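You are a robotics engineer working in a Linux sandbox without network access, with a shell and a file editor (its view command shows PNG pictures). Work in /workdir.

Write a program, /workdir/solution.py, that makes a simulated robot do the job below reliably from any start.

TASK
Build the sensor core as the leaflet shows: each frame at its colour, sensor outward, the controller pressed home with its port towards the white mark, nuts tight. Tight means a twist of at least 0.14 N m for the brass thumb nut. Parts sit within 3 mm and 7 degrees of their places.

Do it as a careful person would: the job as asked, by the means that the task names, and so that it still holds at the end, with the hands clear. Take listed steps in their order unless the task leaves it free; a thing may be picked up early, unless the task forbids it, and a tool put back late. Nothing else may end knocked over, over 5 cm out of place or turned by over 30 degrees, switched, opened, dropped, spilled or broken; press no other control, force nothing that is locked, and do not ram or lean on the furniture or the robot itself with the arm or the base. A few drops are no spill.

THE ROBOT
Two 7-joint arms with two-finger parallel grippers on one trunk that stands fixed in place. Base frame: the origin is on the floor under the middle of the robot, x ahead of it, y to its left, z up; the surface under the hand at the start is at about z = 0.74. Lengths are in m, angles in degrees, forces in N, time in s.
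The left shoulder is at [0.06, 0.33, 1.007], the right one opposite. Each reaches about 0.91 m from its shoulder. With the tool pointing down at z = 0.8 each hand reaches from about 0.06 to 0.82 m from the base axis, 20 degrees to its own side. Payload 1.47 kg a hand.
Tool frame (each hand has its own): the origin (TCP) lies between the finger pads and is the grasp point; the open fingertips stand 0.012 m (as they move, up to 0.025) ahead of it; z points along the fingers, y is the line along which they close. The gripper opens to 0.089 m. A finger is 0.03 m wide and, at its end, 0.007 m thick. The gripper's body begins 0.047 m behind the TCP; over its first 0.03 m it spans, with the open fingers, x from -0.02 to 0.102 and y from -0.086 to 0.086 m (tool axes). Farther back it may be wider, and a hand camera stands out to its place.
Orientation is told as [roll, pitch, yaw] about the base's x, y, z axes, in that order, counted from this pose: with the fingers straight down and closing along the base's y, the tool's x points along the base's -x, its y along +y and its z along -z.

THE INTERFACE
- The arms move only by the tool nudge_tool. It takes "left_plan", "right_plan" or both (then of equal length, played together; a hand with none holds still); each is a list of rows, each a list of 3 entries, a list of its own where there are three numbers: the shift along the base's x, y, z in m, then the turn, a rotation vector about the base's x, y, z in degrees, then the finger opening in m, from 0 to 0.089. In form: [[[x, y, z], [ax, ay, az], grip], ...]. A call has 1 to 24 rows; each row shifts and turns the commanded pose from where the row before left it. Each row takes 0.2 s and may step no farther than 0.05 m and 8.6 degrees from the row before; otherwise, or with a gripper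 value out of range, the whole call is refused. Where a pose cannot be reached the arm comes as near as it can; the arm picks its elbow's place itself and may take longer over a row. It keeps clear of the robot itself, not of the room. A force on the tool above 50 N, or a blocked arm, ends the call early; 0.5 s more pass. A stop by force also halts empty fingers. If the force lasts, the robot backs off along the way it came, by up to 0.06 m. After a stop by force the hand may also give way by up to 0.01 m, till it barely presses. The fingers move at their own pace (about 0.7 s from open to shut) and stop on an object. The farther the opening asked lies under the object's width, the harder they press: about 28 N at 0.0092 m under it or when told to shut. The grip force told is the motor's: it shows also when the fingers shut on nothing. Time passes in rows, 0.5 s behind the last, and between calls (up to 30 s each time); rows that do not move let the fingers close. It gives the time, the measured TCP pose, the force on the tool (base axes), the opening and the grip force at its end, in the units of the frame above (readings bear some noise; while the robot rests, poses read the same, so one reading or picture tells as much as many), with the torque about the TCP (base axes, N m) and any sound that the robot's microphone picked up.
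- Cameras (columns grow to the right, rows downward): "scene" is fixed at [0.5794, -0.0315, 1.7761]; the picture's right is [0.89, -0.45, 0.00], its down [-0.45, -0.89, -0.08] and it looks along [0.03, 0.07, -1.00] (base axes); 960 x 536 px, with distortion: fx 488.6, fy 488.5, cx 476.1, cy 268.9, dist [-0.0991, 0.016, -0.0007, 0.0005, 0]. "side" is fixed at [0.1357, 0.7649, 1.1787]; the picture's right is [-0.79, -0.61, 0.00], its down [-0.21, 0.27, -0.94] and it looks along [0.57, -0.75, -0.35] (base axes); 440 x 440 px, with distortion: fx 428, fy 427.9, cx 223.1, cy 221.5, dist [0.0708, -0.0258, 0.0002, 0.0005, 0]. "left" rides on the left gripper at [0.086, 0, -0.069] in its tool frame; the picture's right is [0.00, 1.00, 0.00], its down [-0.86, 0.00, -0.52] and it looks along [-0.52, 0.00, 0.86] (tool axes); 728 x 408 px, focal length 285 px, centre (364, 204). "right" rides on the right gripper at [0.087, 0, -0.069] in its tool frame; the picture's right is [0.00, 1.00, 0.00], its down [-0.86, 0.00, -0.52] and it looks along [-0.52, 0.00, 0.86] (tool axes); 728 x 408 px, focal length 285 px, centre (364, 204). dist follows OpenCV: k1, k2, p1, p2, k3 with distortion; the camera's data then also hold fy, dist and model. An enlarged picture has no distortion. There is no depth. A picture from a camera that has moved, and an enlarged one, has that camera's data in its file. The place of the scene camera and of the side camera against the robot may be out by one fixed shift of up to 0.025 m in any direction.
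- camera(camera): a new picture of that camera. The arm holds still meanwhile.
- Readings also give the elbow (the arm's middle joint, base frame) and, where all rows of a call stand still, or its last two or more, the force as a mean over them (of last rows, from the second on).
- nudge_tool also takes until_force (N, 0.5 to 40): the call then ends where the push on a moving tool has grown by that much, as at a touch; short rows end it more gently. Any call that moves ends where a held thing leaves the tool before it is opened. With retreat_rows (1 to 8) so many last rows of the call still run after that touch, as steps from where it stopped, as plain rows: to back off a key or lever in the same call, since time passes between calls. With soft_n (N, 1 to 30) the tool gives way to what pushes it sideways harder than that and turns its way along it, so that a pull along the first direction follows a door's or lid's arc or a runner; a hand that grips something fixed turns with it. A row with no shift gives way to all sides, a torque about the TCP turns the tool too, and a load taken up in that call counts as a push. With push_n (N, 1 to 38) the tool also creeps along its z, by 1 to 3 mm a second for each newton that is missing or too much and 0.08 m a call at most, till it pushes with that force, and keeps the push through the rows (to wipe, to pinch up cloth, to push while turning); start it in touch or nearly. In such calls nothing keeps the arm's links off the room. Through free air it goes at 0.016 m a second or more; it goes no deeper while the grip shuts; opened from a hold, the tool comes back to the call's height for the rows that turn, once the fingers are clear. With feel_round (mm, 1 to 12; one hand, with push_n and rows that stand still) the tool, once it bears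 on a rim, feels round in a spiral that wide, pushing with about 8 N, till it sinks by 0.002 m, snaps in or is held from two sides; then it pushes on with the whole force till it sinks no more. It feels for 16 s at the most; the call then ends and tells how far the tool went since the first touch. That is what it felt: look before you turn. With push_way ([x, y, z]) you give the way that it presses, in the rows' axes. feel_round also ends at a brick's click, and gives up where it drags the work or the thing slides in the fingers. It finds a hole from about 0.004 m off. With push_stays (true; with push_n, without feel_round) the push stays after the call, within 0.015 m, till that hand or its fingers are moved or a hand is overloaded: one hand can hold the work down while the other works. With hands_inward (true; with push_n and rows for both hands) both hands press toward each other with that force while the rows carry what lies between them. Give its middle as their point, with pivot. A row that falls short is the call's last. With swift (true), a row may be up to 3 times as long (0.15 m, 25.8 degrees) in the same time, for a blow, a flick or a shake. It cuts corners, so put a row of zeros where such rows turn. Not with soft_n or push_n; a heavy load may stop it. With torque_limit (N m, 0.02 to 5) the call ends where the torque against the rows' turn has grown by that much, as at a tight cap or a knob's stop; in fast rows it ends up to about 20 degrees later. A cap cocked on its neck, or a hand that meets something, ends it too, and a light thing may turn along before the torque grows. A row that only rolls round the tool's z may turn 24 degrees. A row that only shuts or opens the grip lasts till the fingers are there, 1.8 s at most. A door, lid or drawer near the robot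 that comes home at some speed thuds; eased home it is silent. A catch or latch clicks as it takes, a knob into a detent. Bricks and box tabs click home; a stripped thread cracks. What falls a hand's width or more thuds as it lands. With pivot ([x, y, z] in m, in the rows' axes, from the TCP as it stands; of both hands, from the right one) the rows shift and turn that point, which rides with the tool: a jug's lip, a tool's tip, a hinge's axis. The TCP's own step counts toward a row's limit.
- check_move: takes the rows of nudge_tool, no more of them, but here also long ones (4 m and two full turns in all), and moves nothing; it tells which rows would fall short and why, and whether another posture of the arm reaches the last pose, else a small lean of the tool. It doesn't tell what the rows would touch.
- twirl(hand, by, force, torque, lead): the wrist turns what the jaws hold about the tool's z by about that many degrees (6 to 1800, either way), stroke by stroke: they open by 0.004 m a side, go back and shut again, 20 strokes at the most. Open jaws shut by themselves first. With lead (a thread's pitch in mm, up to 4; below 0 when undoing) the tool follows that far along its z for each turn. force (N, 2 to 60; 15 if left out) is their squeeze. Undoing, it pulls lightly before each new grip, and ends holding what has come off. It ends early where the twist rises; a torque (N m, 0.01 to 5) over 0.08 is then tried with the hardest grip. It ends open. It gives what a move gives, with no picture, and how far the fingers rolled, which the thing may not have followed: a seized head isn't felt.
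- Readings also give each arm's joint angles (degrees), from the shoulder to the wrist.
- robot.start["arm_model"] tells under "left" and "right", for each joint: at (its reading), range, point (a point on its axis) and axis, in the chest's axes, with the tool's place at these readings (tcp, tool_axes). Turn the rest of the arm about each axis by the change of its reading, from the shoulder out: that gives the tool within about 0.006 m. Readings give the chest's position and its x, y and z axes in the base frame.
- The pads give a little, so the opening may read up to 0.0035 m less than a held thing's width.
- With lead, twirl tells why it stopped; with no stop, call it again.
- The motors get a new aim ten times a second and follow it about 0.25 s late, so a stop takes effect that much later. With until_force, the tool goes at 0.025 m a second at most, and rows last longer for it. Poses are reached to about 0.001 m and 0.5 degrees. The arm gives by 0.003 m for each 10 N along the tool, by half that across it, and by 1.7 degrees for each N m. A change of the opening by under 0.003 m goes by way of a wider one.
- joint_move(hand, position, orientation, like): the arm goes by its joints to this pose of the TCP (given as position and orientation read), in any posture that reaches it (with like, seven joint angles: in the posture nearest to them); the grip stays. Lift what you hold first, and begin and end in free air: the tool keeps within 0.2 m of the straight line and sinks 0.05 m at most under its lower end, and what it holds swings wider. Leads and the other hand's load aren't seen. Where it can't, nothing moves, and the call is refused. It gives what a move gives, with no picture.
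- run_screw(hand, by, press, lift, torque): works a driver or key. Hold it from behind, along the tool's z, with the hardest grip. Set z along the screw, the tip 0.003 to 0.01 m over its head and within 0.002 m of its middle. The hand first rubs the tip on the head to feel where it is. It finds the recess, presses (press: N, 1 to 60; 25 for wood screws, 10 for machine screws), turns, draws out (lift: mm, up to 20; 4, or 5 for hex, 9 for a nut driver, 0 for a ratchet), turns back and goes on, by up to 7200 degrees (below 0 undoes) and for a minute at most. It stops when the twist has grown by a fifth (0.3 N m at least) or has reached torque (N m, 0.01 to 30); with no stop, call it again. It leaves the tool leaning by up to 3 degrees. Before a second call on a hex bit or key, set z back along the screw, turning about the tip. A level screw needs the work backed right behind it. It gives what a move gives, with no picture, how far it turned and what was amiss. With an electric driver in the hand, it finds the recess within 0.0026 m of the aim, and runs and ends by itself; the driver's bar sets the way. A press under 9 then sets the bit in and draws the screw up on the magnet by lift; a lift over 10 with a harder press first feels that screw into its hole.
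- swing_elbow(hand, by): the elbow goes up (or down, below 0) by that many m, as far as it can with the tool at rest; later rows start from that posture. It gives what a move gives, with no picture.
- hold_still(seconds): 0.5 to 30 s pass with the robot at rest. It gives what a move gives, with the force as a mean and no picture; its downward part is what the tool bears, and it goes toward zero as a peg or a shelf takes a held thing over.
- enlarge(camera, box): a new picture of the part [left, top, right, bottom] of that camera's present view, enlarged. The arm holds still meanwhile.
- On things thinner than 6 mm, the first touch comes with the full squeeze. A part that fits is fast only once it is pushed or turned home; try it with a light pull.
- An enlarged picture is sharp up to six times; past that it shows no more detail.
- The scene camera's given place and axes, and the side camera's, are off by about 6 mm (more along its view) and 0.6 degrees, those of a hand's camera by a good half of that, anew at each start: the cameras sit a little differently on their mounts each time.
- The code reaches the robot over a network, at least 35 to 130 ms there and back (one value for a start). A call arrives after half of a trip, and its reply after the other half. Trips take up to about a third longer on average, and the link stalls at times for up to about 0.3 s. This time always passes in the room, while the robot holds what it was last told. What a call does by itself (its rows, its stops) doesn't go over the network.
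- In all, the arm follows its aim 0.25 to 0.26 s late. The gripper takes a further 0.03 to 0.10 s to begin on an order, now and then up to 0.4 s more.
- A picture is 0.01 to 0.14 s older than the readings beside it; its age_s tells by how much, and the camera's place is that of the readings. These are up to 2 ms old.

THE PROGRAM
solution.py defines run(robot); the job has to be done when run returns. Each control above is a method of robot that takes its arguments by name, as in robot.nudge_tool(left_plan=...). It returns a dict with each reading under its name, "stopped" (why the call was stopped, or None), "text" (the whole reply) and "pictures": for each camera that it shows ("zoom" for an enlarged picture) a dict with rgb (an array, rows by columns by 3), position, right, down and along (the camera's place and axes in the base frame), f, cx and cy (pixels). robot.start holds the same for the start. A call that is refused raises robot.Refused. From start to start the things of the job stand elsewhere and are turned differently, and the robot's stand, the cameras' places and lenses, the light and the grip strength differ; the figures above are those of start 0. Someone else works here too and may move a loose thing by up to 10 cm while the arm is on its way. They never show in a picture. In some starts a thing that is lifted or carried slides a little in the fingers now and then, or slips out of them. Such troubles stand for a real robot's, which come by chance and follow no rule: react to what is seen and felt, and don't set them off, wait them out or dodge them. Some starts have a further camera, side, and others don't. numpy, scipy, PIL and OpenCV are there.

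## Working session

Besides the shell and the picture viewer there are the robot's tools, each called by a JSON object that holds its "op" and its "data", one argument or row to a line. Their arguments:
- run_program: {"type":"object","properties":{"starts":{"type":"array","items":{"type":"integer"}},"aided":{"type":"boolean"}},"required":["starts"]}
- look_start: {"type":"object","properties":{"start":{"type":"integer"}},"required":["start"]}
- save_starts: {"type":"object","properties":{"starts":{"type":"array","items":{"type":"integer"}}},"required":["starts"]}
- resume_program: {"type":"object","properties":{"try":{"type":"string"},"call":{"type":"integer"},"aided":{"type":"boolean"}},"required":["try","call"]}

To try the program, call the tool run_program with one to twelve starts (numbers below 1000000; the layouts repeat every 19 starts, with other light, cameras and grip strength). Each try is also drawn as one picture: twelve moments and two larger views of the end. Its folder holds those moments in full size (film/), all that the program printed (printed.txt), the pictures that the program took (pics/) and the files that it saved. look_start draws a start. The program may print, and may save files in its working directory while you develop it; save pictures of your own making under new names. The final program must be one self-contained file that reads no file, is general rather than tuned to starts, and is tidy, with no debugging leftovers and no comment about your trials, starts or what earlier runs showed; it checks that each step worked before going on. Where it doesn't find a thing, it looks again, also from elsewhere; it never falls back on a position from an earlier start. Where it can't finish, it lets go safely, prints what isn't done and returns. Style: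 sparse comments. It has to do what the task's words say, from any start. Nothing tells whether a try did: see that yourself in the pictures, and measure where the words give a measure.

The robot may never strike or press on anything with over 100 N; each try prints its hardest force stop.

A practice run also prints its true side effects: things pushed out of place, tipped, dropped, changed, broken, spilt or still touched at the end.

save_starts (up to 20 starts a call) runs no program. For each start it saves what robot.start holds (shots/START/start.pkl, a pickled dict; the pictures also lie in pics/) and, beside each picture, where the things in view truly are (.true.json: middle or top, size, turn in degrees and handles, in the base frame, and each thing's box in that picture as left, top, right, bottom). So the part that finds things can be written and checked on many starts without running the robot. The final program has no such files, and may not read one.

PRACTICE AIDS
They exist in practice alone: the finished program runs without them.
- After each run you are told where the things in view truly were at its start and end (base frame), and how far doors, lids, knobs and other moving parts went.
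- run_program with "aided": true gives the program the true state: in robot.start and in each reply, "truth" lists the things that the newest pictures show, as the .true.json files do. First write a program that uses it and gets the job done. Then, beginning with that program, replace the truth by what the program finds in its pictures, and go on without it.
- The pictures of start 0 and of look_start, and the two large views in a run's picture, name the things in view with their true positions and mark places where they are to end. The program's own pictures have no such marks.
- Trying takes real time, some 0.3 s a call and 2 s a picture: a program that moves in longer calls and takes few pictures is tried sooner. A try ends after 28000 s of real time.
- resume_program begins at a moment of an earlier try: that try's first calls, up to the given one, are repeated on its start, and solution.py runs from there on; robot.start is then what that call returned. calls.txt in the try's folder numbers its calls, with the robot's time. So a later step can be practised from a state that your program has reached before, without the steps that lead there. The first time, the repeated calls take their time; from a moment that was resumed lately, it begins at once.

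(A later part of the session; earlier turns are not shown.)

```bash
cd /workdir && cat src/h_build.py
```

```text
# ---------------------------------------------------------------- building

TWISTS = 0.2, 0.175, 0.16


class Builder(Handler):
    def __init__(self, robot):
        super().__init__(robot)
        self.done = {}

    def watch(self, arm, thing, zoom):
        """A view of the core from the side, by the hand that is not at work."""
        eye, point, options = self.other(arm), thing.middle, []
        for azimuth, slant in product(range(50, 171, 15), (50, 62)):
            T = stance(point, eye.side * azimuth, 0.38, slant, 27)
            if eye.reaches(T) and (self.above_all(eye, T) == T).all() and (angles := eye.posture(T)) is not None:
                flat = abs(towards(eye.side * azimuth) @ arm.T[:3, 1])
                askew = 4 * max(0, 0.6 - flat) if thing.kind in FRAMES.values() else abs(flat - 0.75)
                cramped = 50 * max(0, 0.02 - eye.elbow_room(angles)) + max(0, abs(angles[0]) - 30) / 30
                options.append((abs(azimuth - 100) / 90 + abs(slant - 62) / 100 + askew + cramped, T))
        if not options:
            return []
        T = min(options, key=FIRST)[1]
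        if norm(eye.T[:3, 3] - T[:3, 3]) > 0.06:
            if eye.grip < OPEN:
                eye.fingers(OPEN)
            try:
                self.travel(eye, T)
            except Trouble:
                return []
        return [eye.view(zoom, arm.hand)]

    def views(self, arm, thing):
        zoom = np.vstack([around(thing.corners, 0.01), self.core.corners])
        return [arm.view(zoom), *self.watch(arm, thing, zoom)]

    def measure_core(self, views):
        kind = self.assembly()
        hiders = self.near(self.core.middle, 0.15, *(thing for thing in self.things if thing.seated))
        score, T = fit(kind.shape, self.core.T, views, LEVEL, hiders=hiders, reaches=(2.5, 1.6, 1.0, 0.6, 0.4))
        if score < 0.45:
            T = refined(kind, self.core.T, views, 0.012, range(-8, 9, 2), hiders).T
            score = agreement(kind.shape, T, views, hiders)
        note("core", round(score, 2), T, (T - self.core.T)[:3, 3] * 1e3)  #dbg
        self.core.measured = score > 0.35
        if not self.core.measured:
            snap("core", views, [Thing(kind, T)])  #dbg
            raise Trouble("the base is no longer where it was")
        self.move_core(T)

    def inspect(self, arm):
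        """Measures the held thing and the core from both hands."""
        thing, shape = arm.load, arm.load.kind.shape
        self.check_hold(arm)
        views = self.views(arm, thing)
        self.check_hold(arm)
        self.measure_core(views)
        hiders, axes = self.near(thing.middle, 0.15, thing), arm.T[:3, :3]
        pivot = apply(thing.T, np.array(arm.pinch.centre) * MM)
        fine = min(4, np.degrees(0.002 / shape.radius))
        score, T = 0, thing.T
        for turns, span in ((6, 0.012), (18, 0.02)):
            poses = [turned(thing.T, axes[:, 1] * fine * k, pivot) for k in range(-turns, turns + 1)]
            aside = thing.kind is not NUT or span > 0.015
            found = sweep(shape, poses, views, grid(span, 0.001, axes[:, 0] * aside, axes[:, 2]), 0.001, hiders, 2)
            score, T = max((fit(shape, P, views, (3 if aside else 0.15, 0.4, 3, 1, 4, 1), axes, pivot, hiders)
                            for P in (T, *(P for _, P in found))), key=FIRST)
            if score > 0.45:
                break
        note("in hand", round(score, 2), apply(inv(arm.T), apply(T, np.array(arm.pinch.centre) * MM)) * 1e3 - apply(inv(arm.T), pivot) * 1e3, rotvec(T[:3, :3] @ thing.T[:3, :3].T) @ axes)  #dbg
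        snap("held", views, [Thing(thing.kind, T), self.core])  #dbg
        if score < 0.35:
            raise Trouble(f"the {thing.kind.name} cannot be made out in the fingers")
        if thing.kind in FRAMES.values():
            T = faced(thing.kind, T, views, hiders, 0.15)
        if thing.kind is NUT and between(T[:3, 2], -axes[:, 2]) < 6:
            T = turned(T, np.degrees(np.cross(axes[:, 2], T[:3, 2])), apply(T, shape.middle))
        thing.T, arm.held = T, inv(arm.T) @ T
        for other in self.things:
            if thing.kind is CONTROLLER and other.kind is DECK:
                other.T = judged(DECK, other.T, views, [thing.body, self.core.body]).T

    def home(self, step, seat=None):
        """Where a part belongs; the controller goes by the deck, which has some play."""
        core = self.core.T
        if step.kind is CONTROLLER:
            core = next(thing.T for thing in self.things if thing.kind is DECK) @ inv(STEPS[2].seat)
        return core @ (step.seat if seat is None else seat)

    def sits(self, thing, step, high=1.8):
        """Whether the thing is in its place, or at most so many millimetres over it."""
        home = self.home(step)
        shift, turn = thing.middle - apply(home, thing.kind.shape.middle), (inv(home) @ thing.T)[:3, :3]
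        note("  off", shift * 1e3, between(turn[:, 2], EZ), wrap(heading(turn[:, 0]), thing.kind.period))  #dbg
        return (norm(shift[:2]) < 0.002 and -0.0025 < shift[2] < high * MM
                and between(turn[:, 2], EZ) < 6 and abs(wrap(heading(turn[:, 0]), thing.kind.period)) < 6)

    def bring(self, arm, step):
        """Carries the held part over its seat and returns the seat; None if it cannot go there as it is held."""
        for _ in range(3):
            target, held = self.target(hold_of(arm), arm.load, step), arm.held
            if target is None:
                return None
            self.travel(arm, lifted(self.core.T @ target[1] @ inv(held), step.entry * MM + 0.016))
            self.inspect(arm)
            corners = arm.load.kind.shape.corners
            if np.abs(apply(held, corners) - apply(arm.held, corners)).max() < 0.003:
                return target[1]
        raise Trouble(f"the {arm.load.kind.name} keeps shifting in the fingers")

    def feel_in(self, arm, goal, foot, entry, deep):
        """Lowers a part till it is `deep` in its fit, sliding about where it bears on the rim; the goal as felt."""
        tare, misses = arm.force, 0
        for _ in range(45):
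            shift, turn = arm.miss(goal, foot)
            push = arm.force - tare
            note("  feel", round((entry + shift[2]) * 1e3, 1), shift[:2] * -1e3, turn, push)  #dbg
            if entry + shift[2] > deep:
                return goal
            if push[2] > 2.5:
                misses, goal = misses + 1, shifted(goal, 0.07 * MM * push * (1, 1, 0))
            aside = 0.35 * MM * np.sqrt(max(0, misses - 3)) * towards(137.5 * misses)
            sink = -1.2 * MM if push[2] < 2.5 else 0 if push[2] < 6 else MM
            arm.steer((0.8 * (shift + aside) + 0.1 * MM * push) * (1, 1, 0) + EZ * sink, turn, foot)
            self.check_hold(arm)
        raise Trouble(f"the {arm.load.kind.name} does not go in")

    def slide_home(self, arm, goal, foot, tare):
        """Follows the fit down, giving way sideways, till the part bears on its seat."""
        stride = 0.009
        for _ in range(25):
            shift, turn = arm.miss(goal, foot)
            push = arm.force - tare
            note("  slide", round(shift[2] * 1e3, 1), shift[:2] * -1e3, turn, push)  #dbg
            if push[2] > (5 if shift[2] > -0.002 else 12) or shift[2] > 0.01:
                return
            down = np.clip(-shift[2] - 0.002, 0.0015, stride)
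            stopped = arm.steer((0.5 * shift + 0.12 * MM * push) * (1, 1, 0) - EZ * down, turn, foot,
                                int(down / 0.004) + 1, until_force=8)
            stride = 0.004 if stopped else min(2 * stride, 0.024)
            self.check_hold(arm)

    def peck(self, arm, goal, foot, entry, tare):
        """Sets the pins squarely on their sockets."""
        for _ in range(30):
            shift, turn = arm.miss(goal, foot)
            push = arm.force - tare
            note("  peck", round((entry + shift[2]) * 1e3, 1), shift[:2] * -1e3, turn, push)  #dbg
            if norm(shift[:2]) < 0.5 * MM and (push[2] > 2.5 or entry + shift[2] > 0.002):
                return
            arm.steer(0.7 * shift * (1, 1, 0) + EZ * (1.5 * MM if push[2] > 2 else -MM), turn, foot)

    def plug(self, arm, goal, foot, entry, tare):
        """Pushes the controller in till it snaps; begins anew a little to the side if the pins skid."""
        arm.heard = ""
        for count in range(6):
            spot = shifted(goal, 0.5 * MM * np.sqrt(count) * towards(137.5 * count))
            self.peck(arm, spot, foot, entry, tare)
            for _ in range(25):
                shift, turn = arm.miss(spot, foot)
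                push = arm.force - tare
                note("  plug", round((entry + shift[2]) * 1e3, 1), shift[:2] * -1e3, turn, push, arm.read("torque"))  #dbg
                if entry + shift[2] < 0.002 and (norm(shift[:2]) > 1.2 * MM or push[2] > 15):
                    break
                if push[2] > (14 if "snap" in arm.heard else 19) or shift[2] > 0.001:
                    return
                arm.steer(0.1 * MM * push * (1, 1, 0) - EZ * 0.002, turn, foot)
            arm.steer(EZ * 0.006, STILL, foot, 2)
            self.check_hold(arm)
        raise Trouble("the controller does not go in")

    def press(self, arm, home):
        """Presses the controller home with shut fingers."""
        goals = [tool(apply(home, np.array([-3, 0, 12.7]) * MM) + TIPS, heading(home[:3, 0]) + a) for a in (0, 180)]
        self.bear(arm, min(goals, key=lambda T: abs(arm.wrist(T) - arm.wrist(arm.T)) + 500 * (not arm.reaches(T))), 0, 22)
        self.let_up(arm)

    def start_nut(self, arm, goal, foot, entry, tare):
        """Lowers the nut over the rod's tip till it bears on the thread."""
        for _ in range(12):
            shift, turn = arm.miss(goal, foot)
            push = arm.force - tare
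            note("  nut", round((entry + shift[2]) * 1e3, 1), shift[:2] * -1e3, turn, push)  #dbg
            if entry + shift[2] > 0.007:
                break
            if push[2] > 4:
                return
            arm.steer((0.5 * shift + 0.1 * MM * push) * (1, 1, 0) - EZ * 0.001, turn, foot)
            self.check_hold(arm)
        raise Trouble("the nut missed its rod")

    def spin_down(self, arm, place):
        """Runs the nut down its rod; tells whether it has come to bear."""
        for _ in range(4):
            why = arm.call("twirl", hand=arm.name, by=900, force=15, lead=1, torque=0.06)["stopped"]
            note("twirl", arm.T, arm.wrist(arm.T), arm.readings.get("fingers rolled"), why)  #dbg
            arm.aim = arm.T
            arm.fingers(0.034)
            if why:
                break
            arm.settle(tool(place, split(arm.T)[1]))
        self.withdraw(arm, 0.034)
        return bool(why) and "nothing" not in why

    def wring(self, arm, torque):
        """Rolls the hand clockwise; tells whether the twist rose that far."""
        why = arm.play([[STILL.tolist(), (3 * arm.aim[:3, 2]).tolist(), arm.grip]] * 20, torque_limit=torque)
        note("wring", torque, arm.gap * 1e3, arm.force, arm.T, bool(why))  #dbg
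        return "torque" in (why or "")

    def tighten(self, arm, step):
        """Screws down the nut that is in the fingers; since they slip on its rim, they finish by pressing on its face."""
        nut, arm.load = arm.load, None
        nut.T = self.home(step)
        rim, face = (nut.T[:3, 3] + EZ * height for height in (arm.held[2, 3] + MM, 12.8 * MM + TIPS[2]))
        yaw = heading(rim - arm.shoulder) + 210
        self.core.measured = False
        if not self.spin_down(arm, rim):
            raise Trouble("the nut does not run down its rod")
        self.travel(arm, tool(rim, yaw))
        arm.settle(tool(rim, yaw))
        arm.fingers(0)
        tight = arm.holds and self.wring(arm, TWISTS[1])
        self.withdraw(arm, 0.034)
        for torque in TWISTS:
            self.bear(arm, tool(face, yaw), 0.004, 28)
            tight |= self.wring(arm, torque)
            self.let_up(arm)
            if tight:
                return
        raise Trouble("the nut is not tight")

    def insert(self, arm, step, seat):
        thing, entry = arm.load, step.entry * MM
        goal = self.home(step, seat) @ inv(arm.held)
        foot = apply(arm.held, (0, -0.03, 0) if thing.kind in FRAMES.values() else STILL)
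        arm.steer(*arm.miss(lifted(goal, entry + 0.003), foot), foot, 4, until_force=6)
        arm.settle(lifted(goal, entry + 0.002), foot)
        self.check_hold(arm)
        tare = arm.force
        if thing.kind is CONTROLLER:
            self.plug(arm, goal, foot, entry, tare)
        elif thing.kind is NUT:
            self.start_nut(arm, self.feel_in(arm, goal, foot, entry, 0.0032), foot, entry, tare)
            return self.tighten(arm, step)
        else:
            self.slide_home(arm, self.feel_in(arm, goal, foot, entry, min(0.003, entry - 0.0022)), foot, tare)
        self.release(arm)

    def confirm(self, arm, thing, step, high=1.8):
        """The views which show that the thing is in its place; it looks from other sides before it says no."""
        shape = thing.kind.shape
        for wrists in (None, ((60, 45), (170, 140, 300))):
            views = self.views(arm, thing) if wrists is None else [
                self.look(arm, thing.middle, side, 0.26, 35, around(self.core.corners, 0.015)) for side in wrists]
            self.measure_core(views)
            hiders = self.near(thing.middle, 0.15, thing)
            home = min((self.home(step, seat) for seat in step.seats()), key=lambda T: norm((T - thing.T)[:3, :3]))
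            (_, raised), = sweep(shape, [home], views, np.outer(np.arange(30) * MM, EZ), MM, hiders, 1)
            score, T = max((fit(shape, P, views, (1.5, 1.5, 2, 2, 2, 2), hiders=hiders) for P in (home, raised, thing.T)),
                           key=FIRST)
            note("confirm", round(score, 2), T)  #dbg
            snap("confirm", views, [Thing(thing.kind, T), self.core])  #dbg
            if score > 0.3:
                thing.T = T
                if self.sits(thing, step, high):
                    return views
        raise Trouble(f"the {thing.kind.name} is not in its place")

    def audit(self, arm, views):
        """Takes a part off the list of those done if it has been dislodged since."""
        for step, thing in list(self.done.items()):
            hiders = self.near(thing.middle, 0.15, thing)
            plain = sum(len(view.outline(*thing.body, hiders)[0]) for view in views) > 60
            if plain and fit(thing.kind.shape, thing.T, views, (1,) * 6, hiders=hiders)[0] < 0.27:
                note("DOUBT", thing)  #dbg
                try:
                    self.confirm(arm, thing, step)
                except Trouble as trouble:
                    print(f"Going back: {trouble}.")
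                    note("UNSEATED", thing, trouble)  #dbg
                    thing.seated, thing.fallen = False, True
                    del self.done[step]

    def begun(self, thing, step):
        """Whether a part that no hand holds is on its way into its place already."""
        if thing.kind is not NUT:
            return self.sits(thing, step, step.entry if thing.kind is CONTROLLER else 1.8)
        off = apply(inv(self.home(step)), thing.T[:3, 3])
        return norm(off[:2]) < 0.006 and -0.003 < off[2] < step.entry * MM and thing.T[2, 2] > 0.95

    def fetch(self, step):
        """Finds the part and lifts it, unless it is begun already; the hand for it, and the part."""
        thing = self.find(step.kind)
        begun = self.begun(thing, step)
        if begun and thing.kind is not NUT:
            return self.nearest(thing.middle), thing
        if begun:
            thing.T = lifted(self.home(step), thing.T[2, 3] - self.home(step)[2, 3])
        grasp = self.choose(thing, step, detours=not begun)
        self.pick(thing, grasp)
        if begun:
            self.tighten(grasp.arm, step)
        else:
            self.lift(grasp.arm)
        return grasp.arm, thing

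    def attempt(self, step):
        """One go at a part, from wherever it now is; tells whether it is in."""
        arm = next((arm for arm in self.arms if arm.load), None)
        if not self.core.measured:
            eye = self.other(arm) if arm else self.nearest(self.core.middle)
            self.find_core(eye)
            self.park(eye)
        arm, thing = (arm, arm.load) if arm else self.fetch(step)
        arm.heard = ""
        if arm.load:
            seat = self.bring(arm, step)
            if seat is None:
                self.regrip(arm, step)
                return False
            self.insert(arm, step, seat)
        if thing.kind is CONTROLLER:
            self.confirm(arm, thing, step, step.entry + 1)
            if "snap" not in arm.heard or not self.sits(thing, step, 0.8):
                self.press(arm, self.home(step))
        views = self.confirm(arm, thing, step)
        thing.seated, thing.fallen = True, False
        self.audit(arm, views)
        self.done[step] = thing
        return True

    def free(self, arm, lay_down):
        """Gets a hand clear of the work; it lets go of what does not come free."""
        arm.aim = arm.T
        if arm.load:
            try:
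                self.check_hold(arm)
                self.lift(arm)
                self.rise(arm)
                return lay_down(arm.load) and self.set_down(arm)
            except Trouble as trouble:
                print(f"Also, {trouble}.")
            if arm.load and arm.load.corners[:, 2].min() > self.ceiling() - 0.01:
                return
        if not arm.parked:
            arm.load = None
            self.withdraw(arm, max(arm.grip, arm.gap + RELEASE * (not arm.grip)))
            self.park(arm)

    def recover(self, lay_down):
        for arm in sorted(self.arms, key=lambda arm: arm.load is not None):
            try:
                self.free(arm, lay_down)
            except Trouble as trouble:
                print(f"Also, {trouble}.")

    def persist(self, action, *arguments, tries=4):
        """Repeats an action till it goes through; a part is gripped anew after every second failure."""
        self.tried, self.missed = [], []
        for count in range(tries):
            for arm in self.arms if count % 8 == 0 else ():
                arm.balked = []
            try:
                if action(*arguments) is not False:
                    return
            except Trouble as trouble:
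                print(f"Trying again: {trouble}.")
                note("TROUBLE", trouble)  #dbg
                self.recover(lambda thing: thing is self.core
                             or count % 2 and (count > 5 or thing.kind not in FRAMES.values()))
        raise Lost("trying again did not help")

    def prepare(self):
        self.persist(self.survey)
        seen, arm = self.core.T, self.nearest(self.core.middle)
        self.persist(self.calibrate, arm)
        self.align_scene(seen)
        self.persist(self.sort_frames)
        self.persist(self.place_core, arm)
        self.persist(self.calibrate, self.other(arm))

    def left(self):
        return [step for step in STEPS if step not in self.done]

    def build(self):
        for _ in range(len(STEPS) + 6):
            for step in self.left()[:1]:
                note("==== step", step.kind.name)  #dbg
                if not any(thing.fallen for thing in self.things):
                    self.persist(self.remember)
                self.persist(self.attempt, step, tries=24)

    def finish(self):
        """Lays down whatever is still held and takes both hands away."""
        for _ in range(2):
            self.recover(lambda thing: True)


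def run(robot):
    builder = Builder(robot)
    begin(builder)  #dbg
    try:
        builder.prepare()
        only(builder)  #dbg
        builder.build()
    except (Lost, robot.Refused) as why:
        print(f"Stopped: {why}.")
    try:
        builder.finish()
    except robot.Refused as why:
        print(f"The hands are not parked: {why}.")
    left = ", ".join(step.kind.name for step in builder.left())
    print(f"Not done: {left}." if left else "The sensor core is built.")
```

```bash
cd /workdir && cat src/g_hands.py
```

```text
# ---------------------------------------------------------------- handling things

RELEASE = 8 * MM
LEANS = (0, *(sign * lean for lean in (5, 10, 15, 21, 28, 36, 45, 60) for sign in (1, -1)))
STILL, TIPS = np.zeros(3), EZ * fingertip(0)


@dataclass(eq=False)
class Grasp:
    """`held` is the thing's pose in the tool frame."""
    arm: Arm
    pinch: Pinch
    held: np.ndarray
    cost: float = 0


def hold_of(arm):
    return Grasp(arm, arm.pinch, arm.held)


def hand_points(T, opening):
    points = apply(T, hand_shape(round(min(opening, OPEN) / MM)).skin)
    return points[points[:, 2] < TABLE + 0.16]


def lowest(T, pinch):
    """The height over the table of the hand's lowest corner."""
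    return apply(T, hand_shape(round(pinch.width)).corners)[:, 2].min() - TABLE


def strain(arm, T):
    return 40 * max(0, arm.stretch(T) - 0.4)


class Handler(Bench):
    """Picks things up and puts them down."""

    def __init__(self, robot):
        super().__init__(robot)
        self.tried, self.missed = [], []

    def grasps(self, thing):
        """The ways in which a hand can reach round the thing as it lies, the plainest first."""
        up, height, ways = thing.T[2, :3], self.ceiling(thing) - thing.corners[:, 2].min(), []
        for pinch in thing.kind.pinches:
            slope = abs(up @ pinch.across)
            shares = (1, 0.55, 0, -0.35) if thing.kind is POSTS else (1, 0.55, 0)
            asides = (0, 5, -5, 10, -10, 14, -14) + (22, -22, 30, -30) * (pinch is TOP_BAR)
            places = list(product(shares, asides)) if pinch.depth else [(1, 0)]
            if slope < pinch.slope and (pinch.depth or abs(up[2]) > 0.45):
                ways += [(abs(lean) + 40 * (1 - share) + 2 * abs(aside) + pinch.cost + 60 * max(0, slope - 0.15),
                          pinch, flip * np.array(pinch.across), lean, share, aside)
                         for flip, lean, (share, aside) in product((1, -1), LEANS, places)]
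        for cost, pinch, y, lean, share, aside in sorted(ways, key=FIRST):
            z = rot(y * lean) @ unit(y * (y @ up) - up)
            held = pinch.held(y, z, share, aside)
            T = thing.T @ inv(held)
            if lowest(T, pinch) > (0.0015 if pinch.depth else -0.003) and (pinch.depth or 0.6 < abs(z[2]) < 0.95):
                yield from (Grasp(arm, pinch, held, cost) for arm in self.arms if arm.works(T, height))

    def room(self, thing, grasp):
        """The open hand's distance from the other things, or -1 if it would be on the thing itself."""
        points = hand_points(thing.T @ inv(grasp.held), grasp.pinch.opening)
        if thing.kind.shape.gap(apply(inv(thing.T), points)) < 0.001:
            return -1
        return self.clearance(points, thing)

    def target(self, grasp, thing, step):
        """The cost of the best of the part's like seats for a hand that holds it so, and that seat; or None."""
        arm, pinch, held, shape = grasp.arm, grasp.pinch, grasp.held, thing.kind.shape
        home = self.core.T @ step.seat
        lean = lean_of(home @ inv(held))
        if lean > step.lean + 1 or not pinch.depth or lowest(home @ inv(held), pinch) < 0.0125:
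            return None
        if thing.kind is NUT and norm(apply(held, shape.middle)[:2]) > 0.003:
            return None
        height = max(step.entry * MM + 0.016, self.ceiling(thing) - apply(home, shape.corners)[:, 2].min())
        poses = [(seat, self.core.T @ seat @ inv(held)) for seat in step.seats()]
        options = [(2 * lean + abs(arm.wrist(T) - 170) / 30 + strain(arm, T), seat, T)
                   for seat, T in poses if arm.works(T, height)]
        for cost, seat, T in sorted(options, key=FIRST):
            if self.clearance(hand_points(T, pinch.width * MM + RELEASE), thing) > 0.001 and arm.suits(T):
                return cost, seat
        return None

    def passing(self, grasp, thing, step):
        """How a frame held by its side goes over to the other hand: the cost, its pose and the new grasp; or None."""
        giver, taker, options = grasp.arm, self.other(grasp.arm), []
        for flip in (1, -1) if grasp.pinch in BARS else ():
            taken = Grasp(taker, TOP_BAR, TOP_BAR.held(flip * EZ, -EY))
            a, b = grasp.held[2, :3], taken.held[2, :3]
            fingers = apply(grasp.held @ inv(taken.held), hand_shape(16).skin)
            if not 70 < between(a, b) < 125 or hand_shape(17).gap(fingers) < 0.004:
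                continue
            onward = self.target(taken, thing, step)
            if onward is None:
                continue
            along, up = unit(a - b), -unit(a + b)
            for x, y, turn in product((0.45, 0.55), (0, 0.1, -0.1), range(-60, 61, 20)):
                T = pose(rz(turn - 90 * giver.side) @ [along, np.cross(up, along), up], (x, y, TABLE + 0.21))
                hands = [(way.arm, T @ inv(way.held)) for way in (grasp, taken)]
                ours, theirs = (apply(P, [-0.1 * EZ, LENS]) for _, P in hands)
                apart = np.linalg.norm(ours[:, None] - theirs, axis=-1).min()
                if apart > 0.16 and all(arm.reaches(P) and arm.reaches(backed(P, 0.1)) for arm, P in hands):
                    cost = sum(abs(arm.wrist(P) - 180) / 30 + strain(arm, P) for arm, P in hands)
                    options.append((onward[0] + cost + abs(turn) / 5 + 300 * max(0, 0.22 - apart), T, taken, hands))
        return next((option[:3] for option in sorted(options, key=FIRST)
                     if all(arm.suits(P) and arm.suits(backed(P, 0.1)) for arm, P in option[3])), None)

    def laying(self, grasp, thing, step=None):
        """The best way to lay down a thing held so: the cost, and the tool's pose over the origin."""
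        kind, held, options = thing.kind, grasp.held, []
        upright = np.degrees(np.arctan2(*(held[:3, :3] @ kind.rests[0][2, :3])[[0, 2]] * (1, -1)))
        for lean in (*np.outer([*range(-50, 71, 5), np.clip(upright, -45, 70)], EY), EX * 60, EX * -60):
            T = pose(rot(lean) @ DOWN)
            part = T @ held
            low = apply(part, kind.shape.corners)[:, 2].min()
            fall = max(0, low + 0.0015 - TABLE - lowest(T, grasp.pinch))
            T = shifted(T, (*-apply(part, kind.shape.middle)[:2], TABLE + fall - low))
            for rest in kind.stable:
                off = kind.tipped(part, rest)
                cost = norm(lean) / 2 + abs(lean[0]) + 2 * off + 8000 * fall + 3 * kind.tipped(rest, kind.rests[0])
                options.append((cost + 1000 * (fall > 0.004 or off > 80 or off > kind.tipping(part, rest) - 2), T))
        return min(options, key=FIRST)

    def choose(self, thing, step, detours=True):
        """A grasp that takes the thing to its seat, or else to the other hand or to where it can be gripped anew."""
        kind, best = thing.kind, (np.inf, None, thing.T)
        poses = [thing.T, kind.spun(thing.T, kind.swap)] if kind.swap else [thing.T]
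        ways = [(0, self.target), (60, self.passing), (100, self.laying)]
        for (detour, way), T in product(ways if detours else ways[:1], poses):
            thing.T = T
            for grasp in takewhile(lambda grasp: grasp.cost + detour < best[0], self.grasps(thing)):
                onward = way(grasp, thing, step)
                if onward is None:
                    continue
                hand = T @ inv(grasp.held)
                cost = grasp.cost + detour + onward[0] + strain(grasp.arm, hand)
                cost += 25 * sum(np.abs(grasp.held - held).max() < 0.1 for held in self.tried)
                cost += 30 * self.missed.count(grasp.pinch) ** 2
                if cost < best[0] and (room := self.room(thing, grasp)) > 0.0015 and grasp.arm.suits(hand):
                    best = min(best, (cost + 4000 * max(0, 0.008 - room), grasp, T), key=FIRST)
        _, grasp, thing.T = best
        if grasp is None or self.missed.count(grasp.pinch) > 2:
            if self.missed and detours:
                self.drag(thing)
            self.missed.append(None)
            raise Trouble(f"the {kind.name} cannot be gripped where it lies")
        note("grasp", grasp.arm.name, round(best[0]), grasp.cost, grasp.pinch, thing.T @ inv(grasp.held))  #dbg
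        return grasp

    def approach(self, thing, grasp):
        self.rise(grasp.arm)
        grasp.arm.fingers(grasp.pinch.opening)
        self.travel(grasp.arm, self.above_all(grasp.arm, backed(thing.T @ inv(grasp.held), 0.05)))

    def pick(self, thing, grasp):
        self.park(self.other(grasp.arm))
        self.approach(thing, grasp)
        view = grasp.arm.view(around(thing.corners, 0.008))
        score, T = fit(thing.kind.shape, thing.T, [view], (1, 1, 0.01, 0.01, 0.01, 0.5),
                       hiders=self.near(thing.middle, 0.1, thing))
        note("before pick", score, (T - thing.T)[:3, 3] * 1e3)  #dbg
        snap("pick", [view], [Thing(thing.kind, T)])  #dbg
        if score < (0.18 if grasp.pinch.width < 3 else 0.3):
            raise Trouble(f"the {thing.kind.name} is no longer where it was")
        thing.T = T
        self.grip(thing, grasp)

    def grip(self, thing, grasp):
        """Brings the open fingers round the thing and closes them."""
        arm, pinch = grasp.arm, grasp.pinch
        self.tried.append(grasp.held)
        self.missed.append(pinch)
        goal, tips = thing.T @ inv(grasp.held), EZ * fingertip(pinch.width * MM)
        out = way_out(goal)
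        over = min(0.03, (thing.corners @ out).max() + 0.006 - (apply(goal, arm.hand[0].corners) @ out).min())
        stopped = arm.move(backed(goal, over), step=0.01, until_force=8)
        if not stopped:
            arm.settle(backed(goal, over), tips, 0.001)
            stopped = arm.steer(*arm.miss(backed(goal, 0.001), tips), tips, int(over / 0.003) + 1, until_force=6)
        if stopped and arm.miss(goal, tips)[0] @ out < -0.002:
            raise Trouble(f"the fingers met something beside the {thing.kind.name}")
        arm.settle(goal, tips)
        for _ in range(0 if pinch.depth else 6):
            if arm.force @ out < 2.5:
                arm.steer(-MM * out, STILL, tips)
        note("at grasp", *arm.miss(goal, tips), arm.force)  #dbg
        arm.fingers(0)
        note("gripped", arm.gap * 1e3, arm.force)  #dbg
        if not -0.0045 < arm.gap - pinch.width * MM < 0.003 or arm.gap < 0.0006:
            raise Trouble(f"the fingers did not close on the {thing.kind.name}")
        held = inv(arm.T) @ thing.T
        across, centre = held[:3, :3] @ pinch.across, apply(held, np.array(pinch.centre) * MM)
        held = turned(held, np.degrees(np.cross(across, EY * np.sign(across[1]))), centre)
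        arm.load, arm.pinch, arm.held, self.missed = thing, pinch, shifted(held, -EY * centre[1]), []

    def lift(self, arm, height=0.025):
        """Lifts the held thing; a nut that its thread has caught must not take the core along."""
        for _ in range(6 if arm.load.kind is NUT and self.on_core(arm.load) else 0):
            arm.move(lifted(arm.aim, 0.002))
            if arm.force[2] < -3:
                raise Trouble("the nut is caught on its rod")
        stopped = arm.move(lifted(arm.aim, height), step=0.005, until_force=25)
        note("lifted", arm.gap * 1e3, arm.force)  #dbg
        self.check_hold(arm)
        if stopped:
            raise Trouble(f"the {arm.load.kind.name} does not come free")

    def release(self, arm):
        arm.load.T = arm.T @ arm.held
        arm.load = None
        self.withdraw(arm, arm.pinch.width * MM + RELEASE)

    def withdraw(self, arm, opening):
        arm.fingers(opening)
        arm.move(backed(arm.aim, 0.03), step=0.008)
        self.rise(arm)

    def lower(self, arm, goal):
        """Brings a held thing from just over the table down on to it and lets go."""
        self.check_hold(arm)
        arm.settle(lifted(goal, 0.015), within=0.0015)
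        if not arm.steer(-EZ * 0.018, STILL, STILL, 12, until_force=4):
            arm.steer(-EZ * 0.004, STILL, STILL, 3, until_force=4)
        note("laid", *arm.miss(goal, np.zeros(3)), arm.force)  #dbg
        self.release(arm)

    def set_down(self, arm):
        """Lays the held thing on a free spot that both hands reach."""
        self.park(self.other(arm))
        thing, options = arm.load, []
        _, laying = self.laying(hold_of(arm), thing)
        for x, y in product(np.arange(0.36, 0.68, 0.02), np.arange(-0.36, 0.37, 0.02)):
            spot = np.array([x, y, TABLE + 0.005])
            room = self.clearance(spot + grid(thing.kind.shape.radius + 0.02, 0.008), thing)
            if room > 0.004:
                far = max(norm(other.shoulder - spot) for other in self.arms)
                options.append((0.5 * norm(spot - thing.middle) + 3 * max(0, far - 0.66) - 6 * room, x, y))
        for _, x, y in sorted(options)[:80]:
            azimuth = heading((x, y, 0) - arm.shoulder)
            for wrist in (90, 60, 120, 270, 240, 300, 180, 35):
                T = pose(rz(azimuth + arm.side * wrist), (x, y, 0)) @ laying
                if arm.works(T, 0.14) and self.clearance(hand_points(T, arm.pinch.opening), thing) > 0.012 and arm.suits(T):
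                    self.travel(arm, lifted(T, 0.015))
                    return self.lower(arm, T)
        raise Trouble(f"there is no room to lay the {thing.kind.name} down")

    def pass_over(self, giver, T, grasp):
        """Holds the thing out in that pose for the other hand to take."""
        thing, taker = giver.load, grasp.arm
        self.park(taker)
        self.travel(giver, T @ inv(giver.held))
        self.check_hold(giver)
        self.travel(taker, backed(thing.T @ inv(grasp.held), 0.1))
        views = [arm.view(around(thing.corners, 0.02), self.other(arm).hand) for arm in (giver, taker)]
        self.check_hold(giver)
        seen = judged(thing.kind, thing.T, views[:1], (), LOOSE, WIDE)
        seen = judged(thing.kind, hunted(seen, views[:1], ()).T, views, (), FREE, (1, 0.6))
        note("to pass", seen, seen.edges, "was", thing)  #dbg
        snap("pass", views, [seen])  #dbg
        if seen.edges < 0.4:
            raise Trouble(f"the {thing.kind.name} cannot be made out in the fingers")
        thing.T, giver.held = seen.T, inv(giver.T) @ seen.T
        taker.fingers(grasp.pinch.opening)
        self.grip(thing, grasp)
        giver.load = None
        giver.fingers(giver.pinch.opening)
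        giver.move(backed(giver.aim, 0.1), step=0.015)
        self.park(giver)

    def regrip(self, arm, step):
        passing = self.passing(hold_of(arm), arm.load, step)
        return self.pass_over(arm, *passing[1:]) if passing else self.set_down(arm)

    def bear(self, arm, goal, opening, force):
        """Comes down on something with the fingertips till they push that hard, or less hard after a snap."""
        arm.heard = ""
        arm.fingers(opening)
        self.travel(arm, lifted(goal, 0.012))
        arm.settle(lifted(goal, 0.007), TIPS, 0.001)
        tare = arm.force
        for _ in range(14):
            shift, turn = arm.miss(goal, TIPS)
            push = arm.force - tare
            note("  bear", shift * -1e3, push)  #dbg
            if push[2] > (12 if "snap" in arm.heard else force):
                return
            arm.steer(0.1 * MM * push * (1, 1, 0) - EZ * 0.003, turn, TIPS, 2)

    def let_up(self, arm):
        arm.steer(EZ * 0.03, STILL, TIPS, 4)
        self.rise(arm)
        arm.fingers(0.05)

    def drag(self, thing):
        """Draws a thing that cannot be gripped into the open, with shut fingertips pressed on top of it."""
        arm, skin, options = self.nearest(thing.middle), apply(thing.T, thing.kind.shape.skin), []
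        tight = min(self.clearance(skin, thing), 0.002) - 0.0015
        for way in (0.05 * towards(angle) for angle in range(0, 360, 30)):
            rooms = [self.clearance(skin + way * share, thing) for share in (0.1, 0.3, 0.6, 1)]
            for point, yaw in product(skin[::len(skin) // 20] if min(rooms) > tight else (), range(0, 360, 30)):
                top = skin[np.linalg.norm((skin - point)[:, :2], axis=1) < 0.012, 2].max()
                T = tool((*point[:2], top + TIPS[2]), yaw)
                cost = 0.3 * norm((point - thing.middle)[:2]) - sum(rooms) + abs(arm.wrist(T) - 180) / 1e5
                options.append((cost, T, way))
        for _, T, way in sorted(options, key=FIRST):
            path = (hand_points(shifted(T, way * share), 0) for share in (0, 0.3, 0.6, 1))
            if arm.works(T, 0.12) and arm.reaches(shifted(T, way)) and all(self.clearance(p, thing) > 0.002 for p in path):
                note("drag", thing, T, way)  #dbg
                self.park(self.other(arm))
                self.bear(arm, T, 0, 3)
                arm.move(shifted(arm.aim, way), step=0.005, until_force=12)
                thing.T, self.missed = shifted(thing.T, way), []
                return self.let_up(arm)

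    def core_site(self):
        """Where the base should stand for the hands to build on it; None if it does well where it is."""
        core = self.core
        posts = np.array([post.middle for post in self.loose(POSTS)])
        frames = [(step.seat, list(takewhile(lambda grasp: grasp.cost < 16, self.grasps(frame))))
                  for step in STEPS if step.kind in FRAMES.values() for frame in self.loose(step.kind)]

        def distant(T):
            rods = apply(T, np.c_[RODS, [0] * 4] * MM)
            able = [a for a in self.arms if np.linalg.norm((rods - a.shoulder)[:, :2], axis=1).max() < 0.675]
            served = any(np.linalg.norm((posts - a.shoulder)[:, :2], axis=1).max() < 0.69 for a in able)
            return 0.12 * (2 - len(able)) + (not served)

        def awkward(T):
            return sum(not any(g.arm.works(T @ at(yaw=turn) @ seat @ inv(g.held), 0.11) for g in grasps)
                       for seat, grasps in frames for turn in (-12, 0, 12)) / 3

        best, options = (distant(core.T) + awkward(core.T), None), []
        for x, y, turn in product(np.arange(0.38, 0.62, 0.01), np.arange(-0.2, 0.21, 0.01), range(-45, 46, 15)):
            T = pose(rz(turn) @ core.T[:3, :3], (x, y, TABLE))
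            options.append((distant(T) + 0.3 * norm(T[:3, 3] - core.T[:3, 3]) + abs(turn) / 4000 + 0.02, T))
        for cost, T in sorted(options, key=FIRST):
            if cost >= best[0]:
                break
            room = self.clearance(apply(T, FOOT), core)
            cost += 3 * (0.03 - room)
            if room > 0.008 and cost < best[0]:
                best = min(best, (cost + awkward(T), T), key=FIRST)
        note("core to", best)  #dbg
        return best[1]

    def place_core(self, arm):
        """Brings the base to where the hands can build on it, close over the table if the way is free."""
        core = self.core
        if not core.measured:
            self.find_core(arm)
        site = self.core_site()
        if site is None:
            return
        grasps = (grasp for hand in (arm, self.other(arm)) for grasp in self.grasps(core) if grasp.arm is hand
                  and hand.works(site @ inv(grasp.held), 0.13) and self.room(core, grasp) > 0.002)
        grasp = next(grasps, None)
        if grasp is None:
            raise Trouble("the base cannot be gripped where it stands")
        arm, core.measured = grasp.arm, False
        self.pick(core, grasp)
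        self.lift(arm, 0.015)
        goal = site @ inv(arm.held)
        way = [np.vstack([hand_points(T, arm.gap), apply(lifted(T, -0.015) @ arm.held, FOOT)])
               for T in arm.line(arm.aim, lifted(goal, 0.015), 0.01)]
        if min(self.clearance(points, core) for points in way) < 0.004 or arm.move(lifted(goal, 0.015), step=0.015):
            self.check_hold(arm)
            self.travel(arm, lifted(goal, 0.015))
        self.lower(arm, goal)
```

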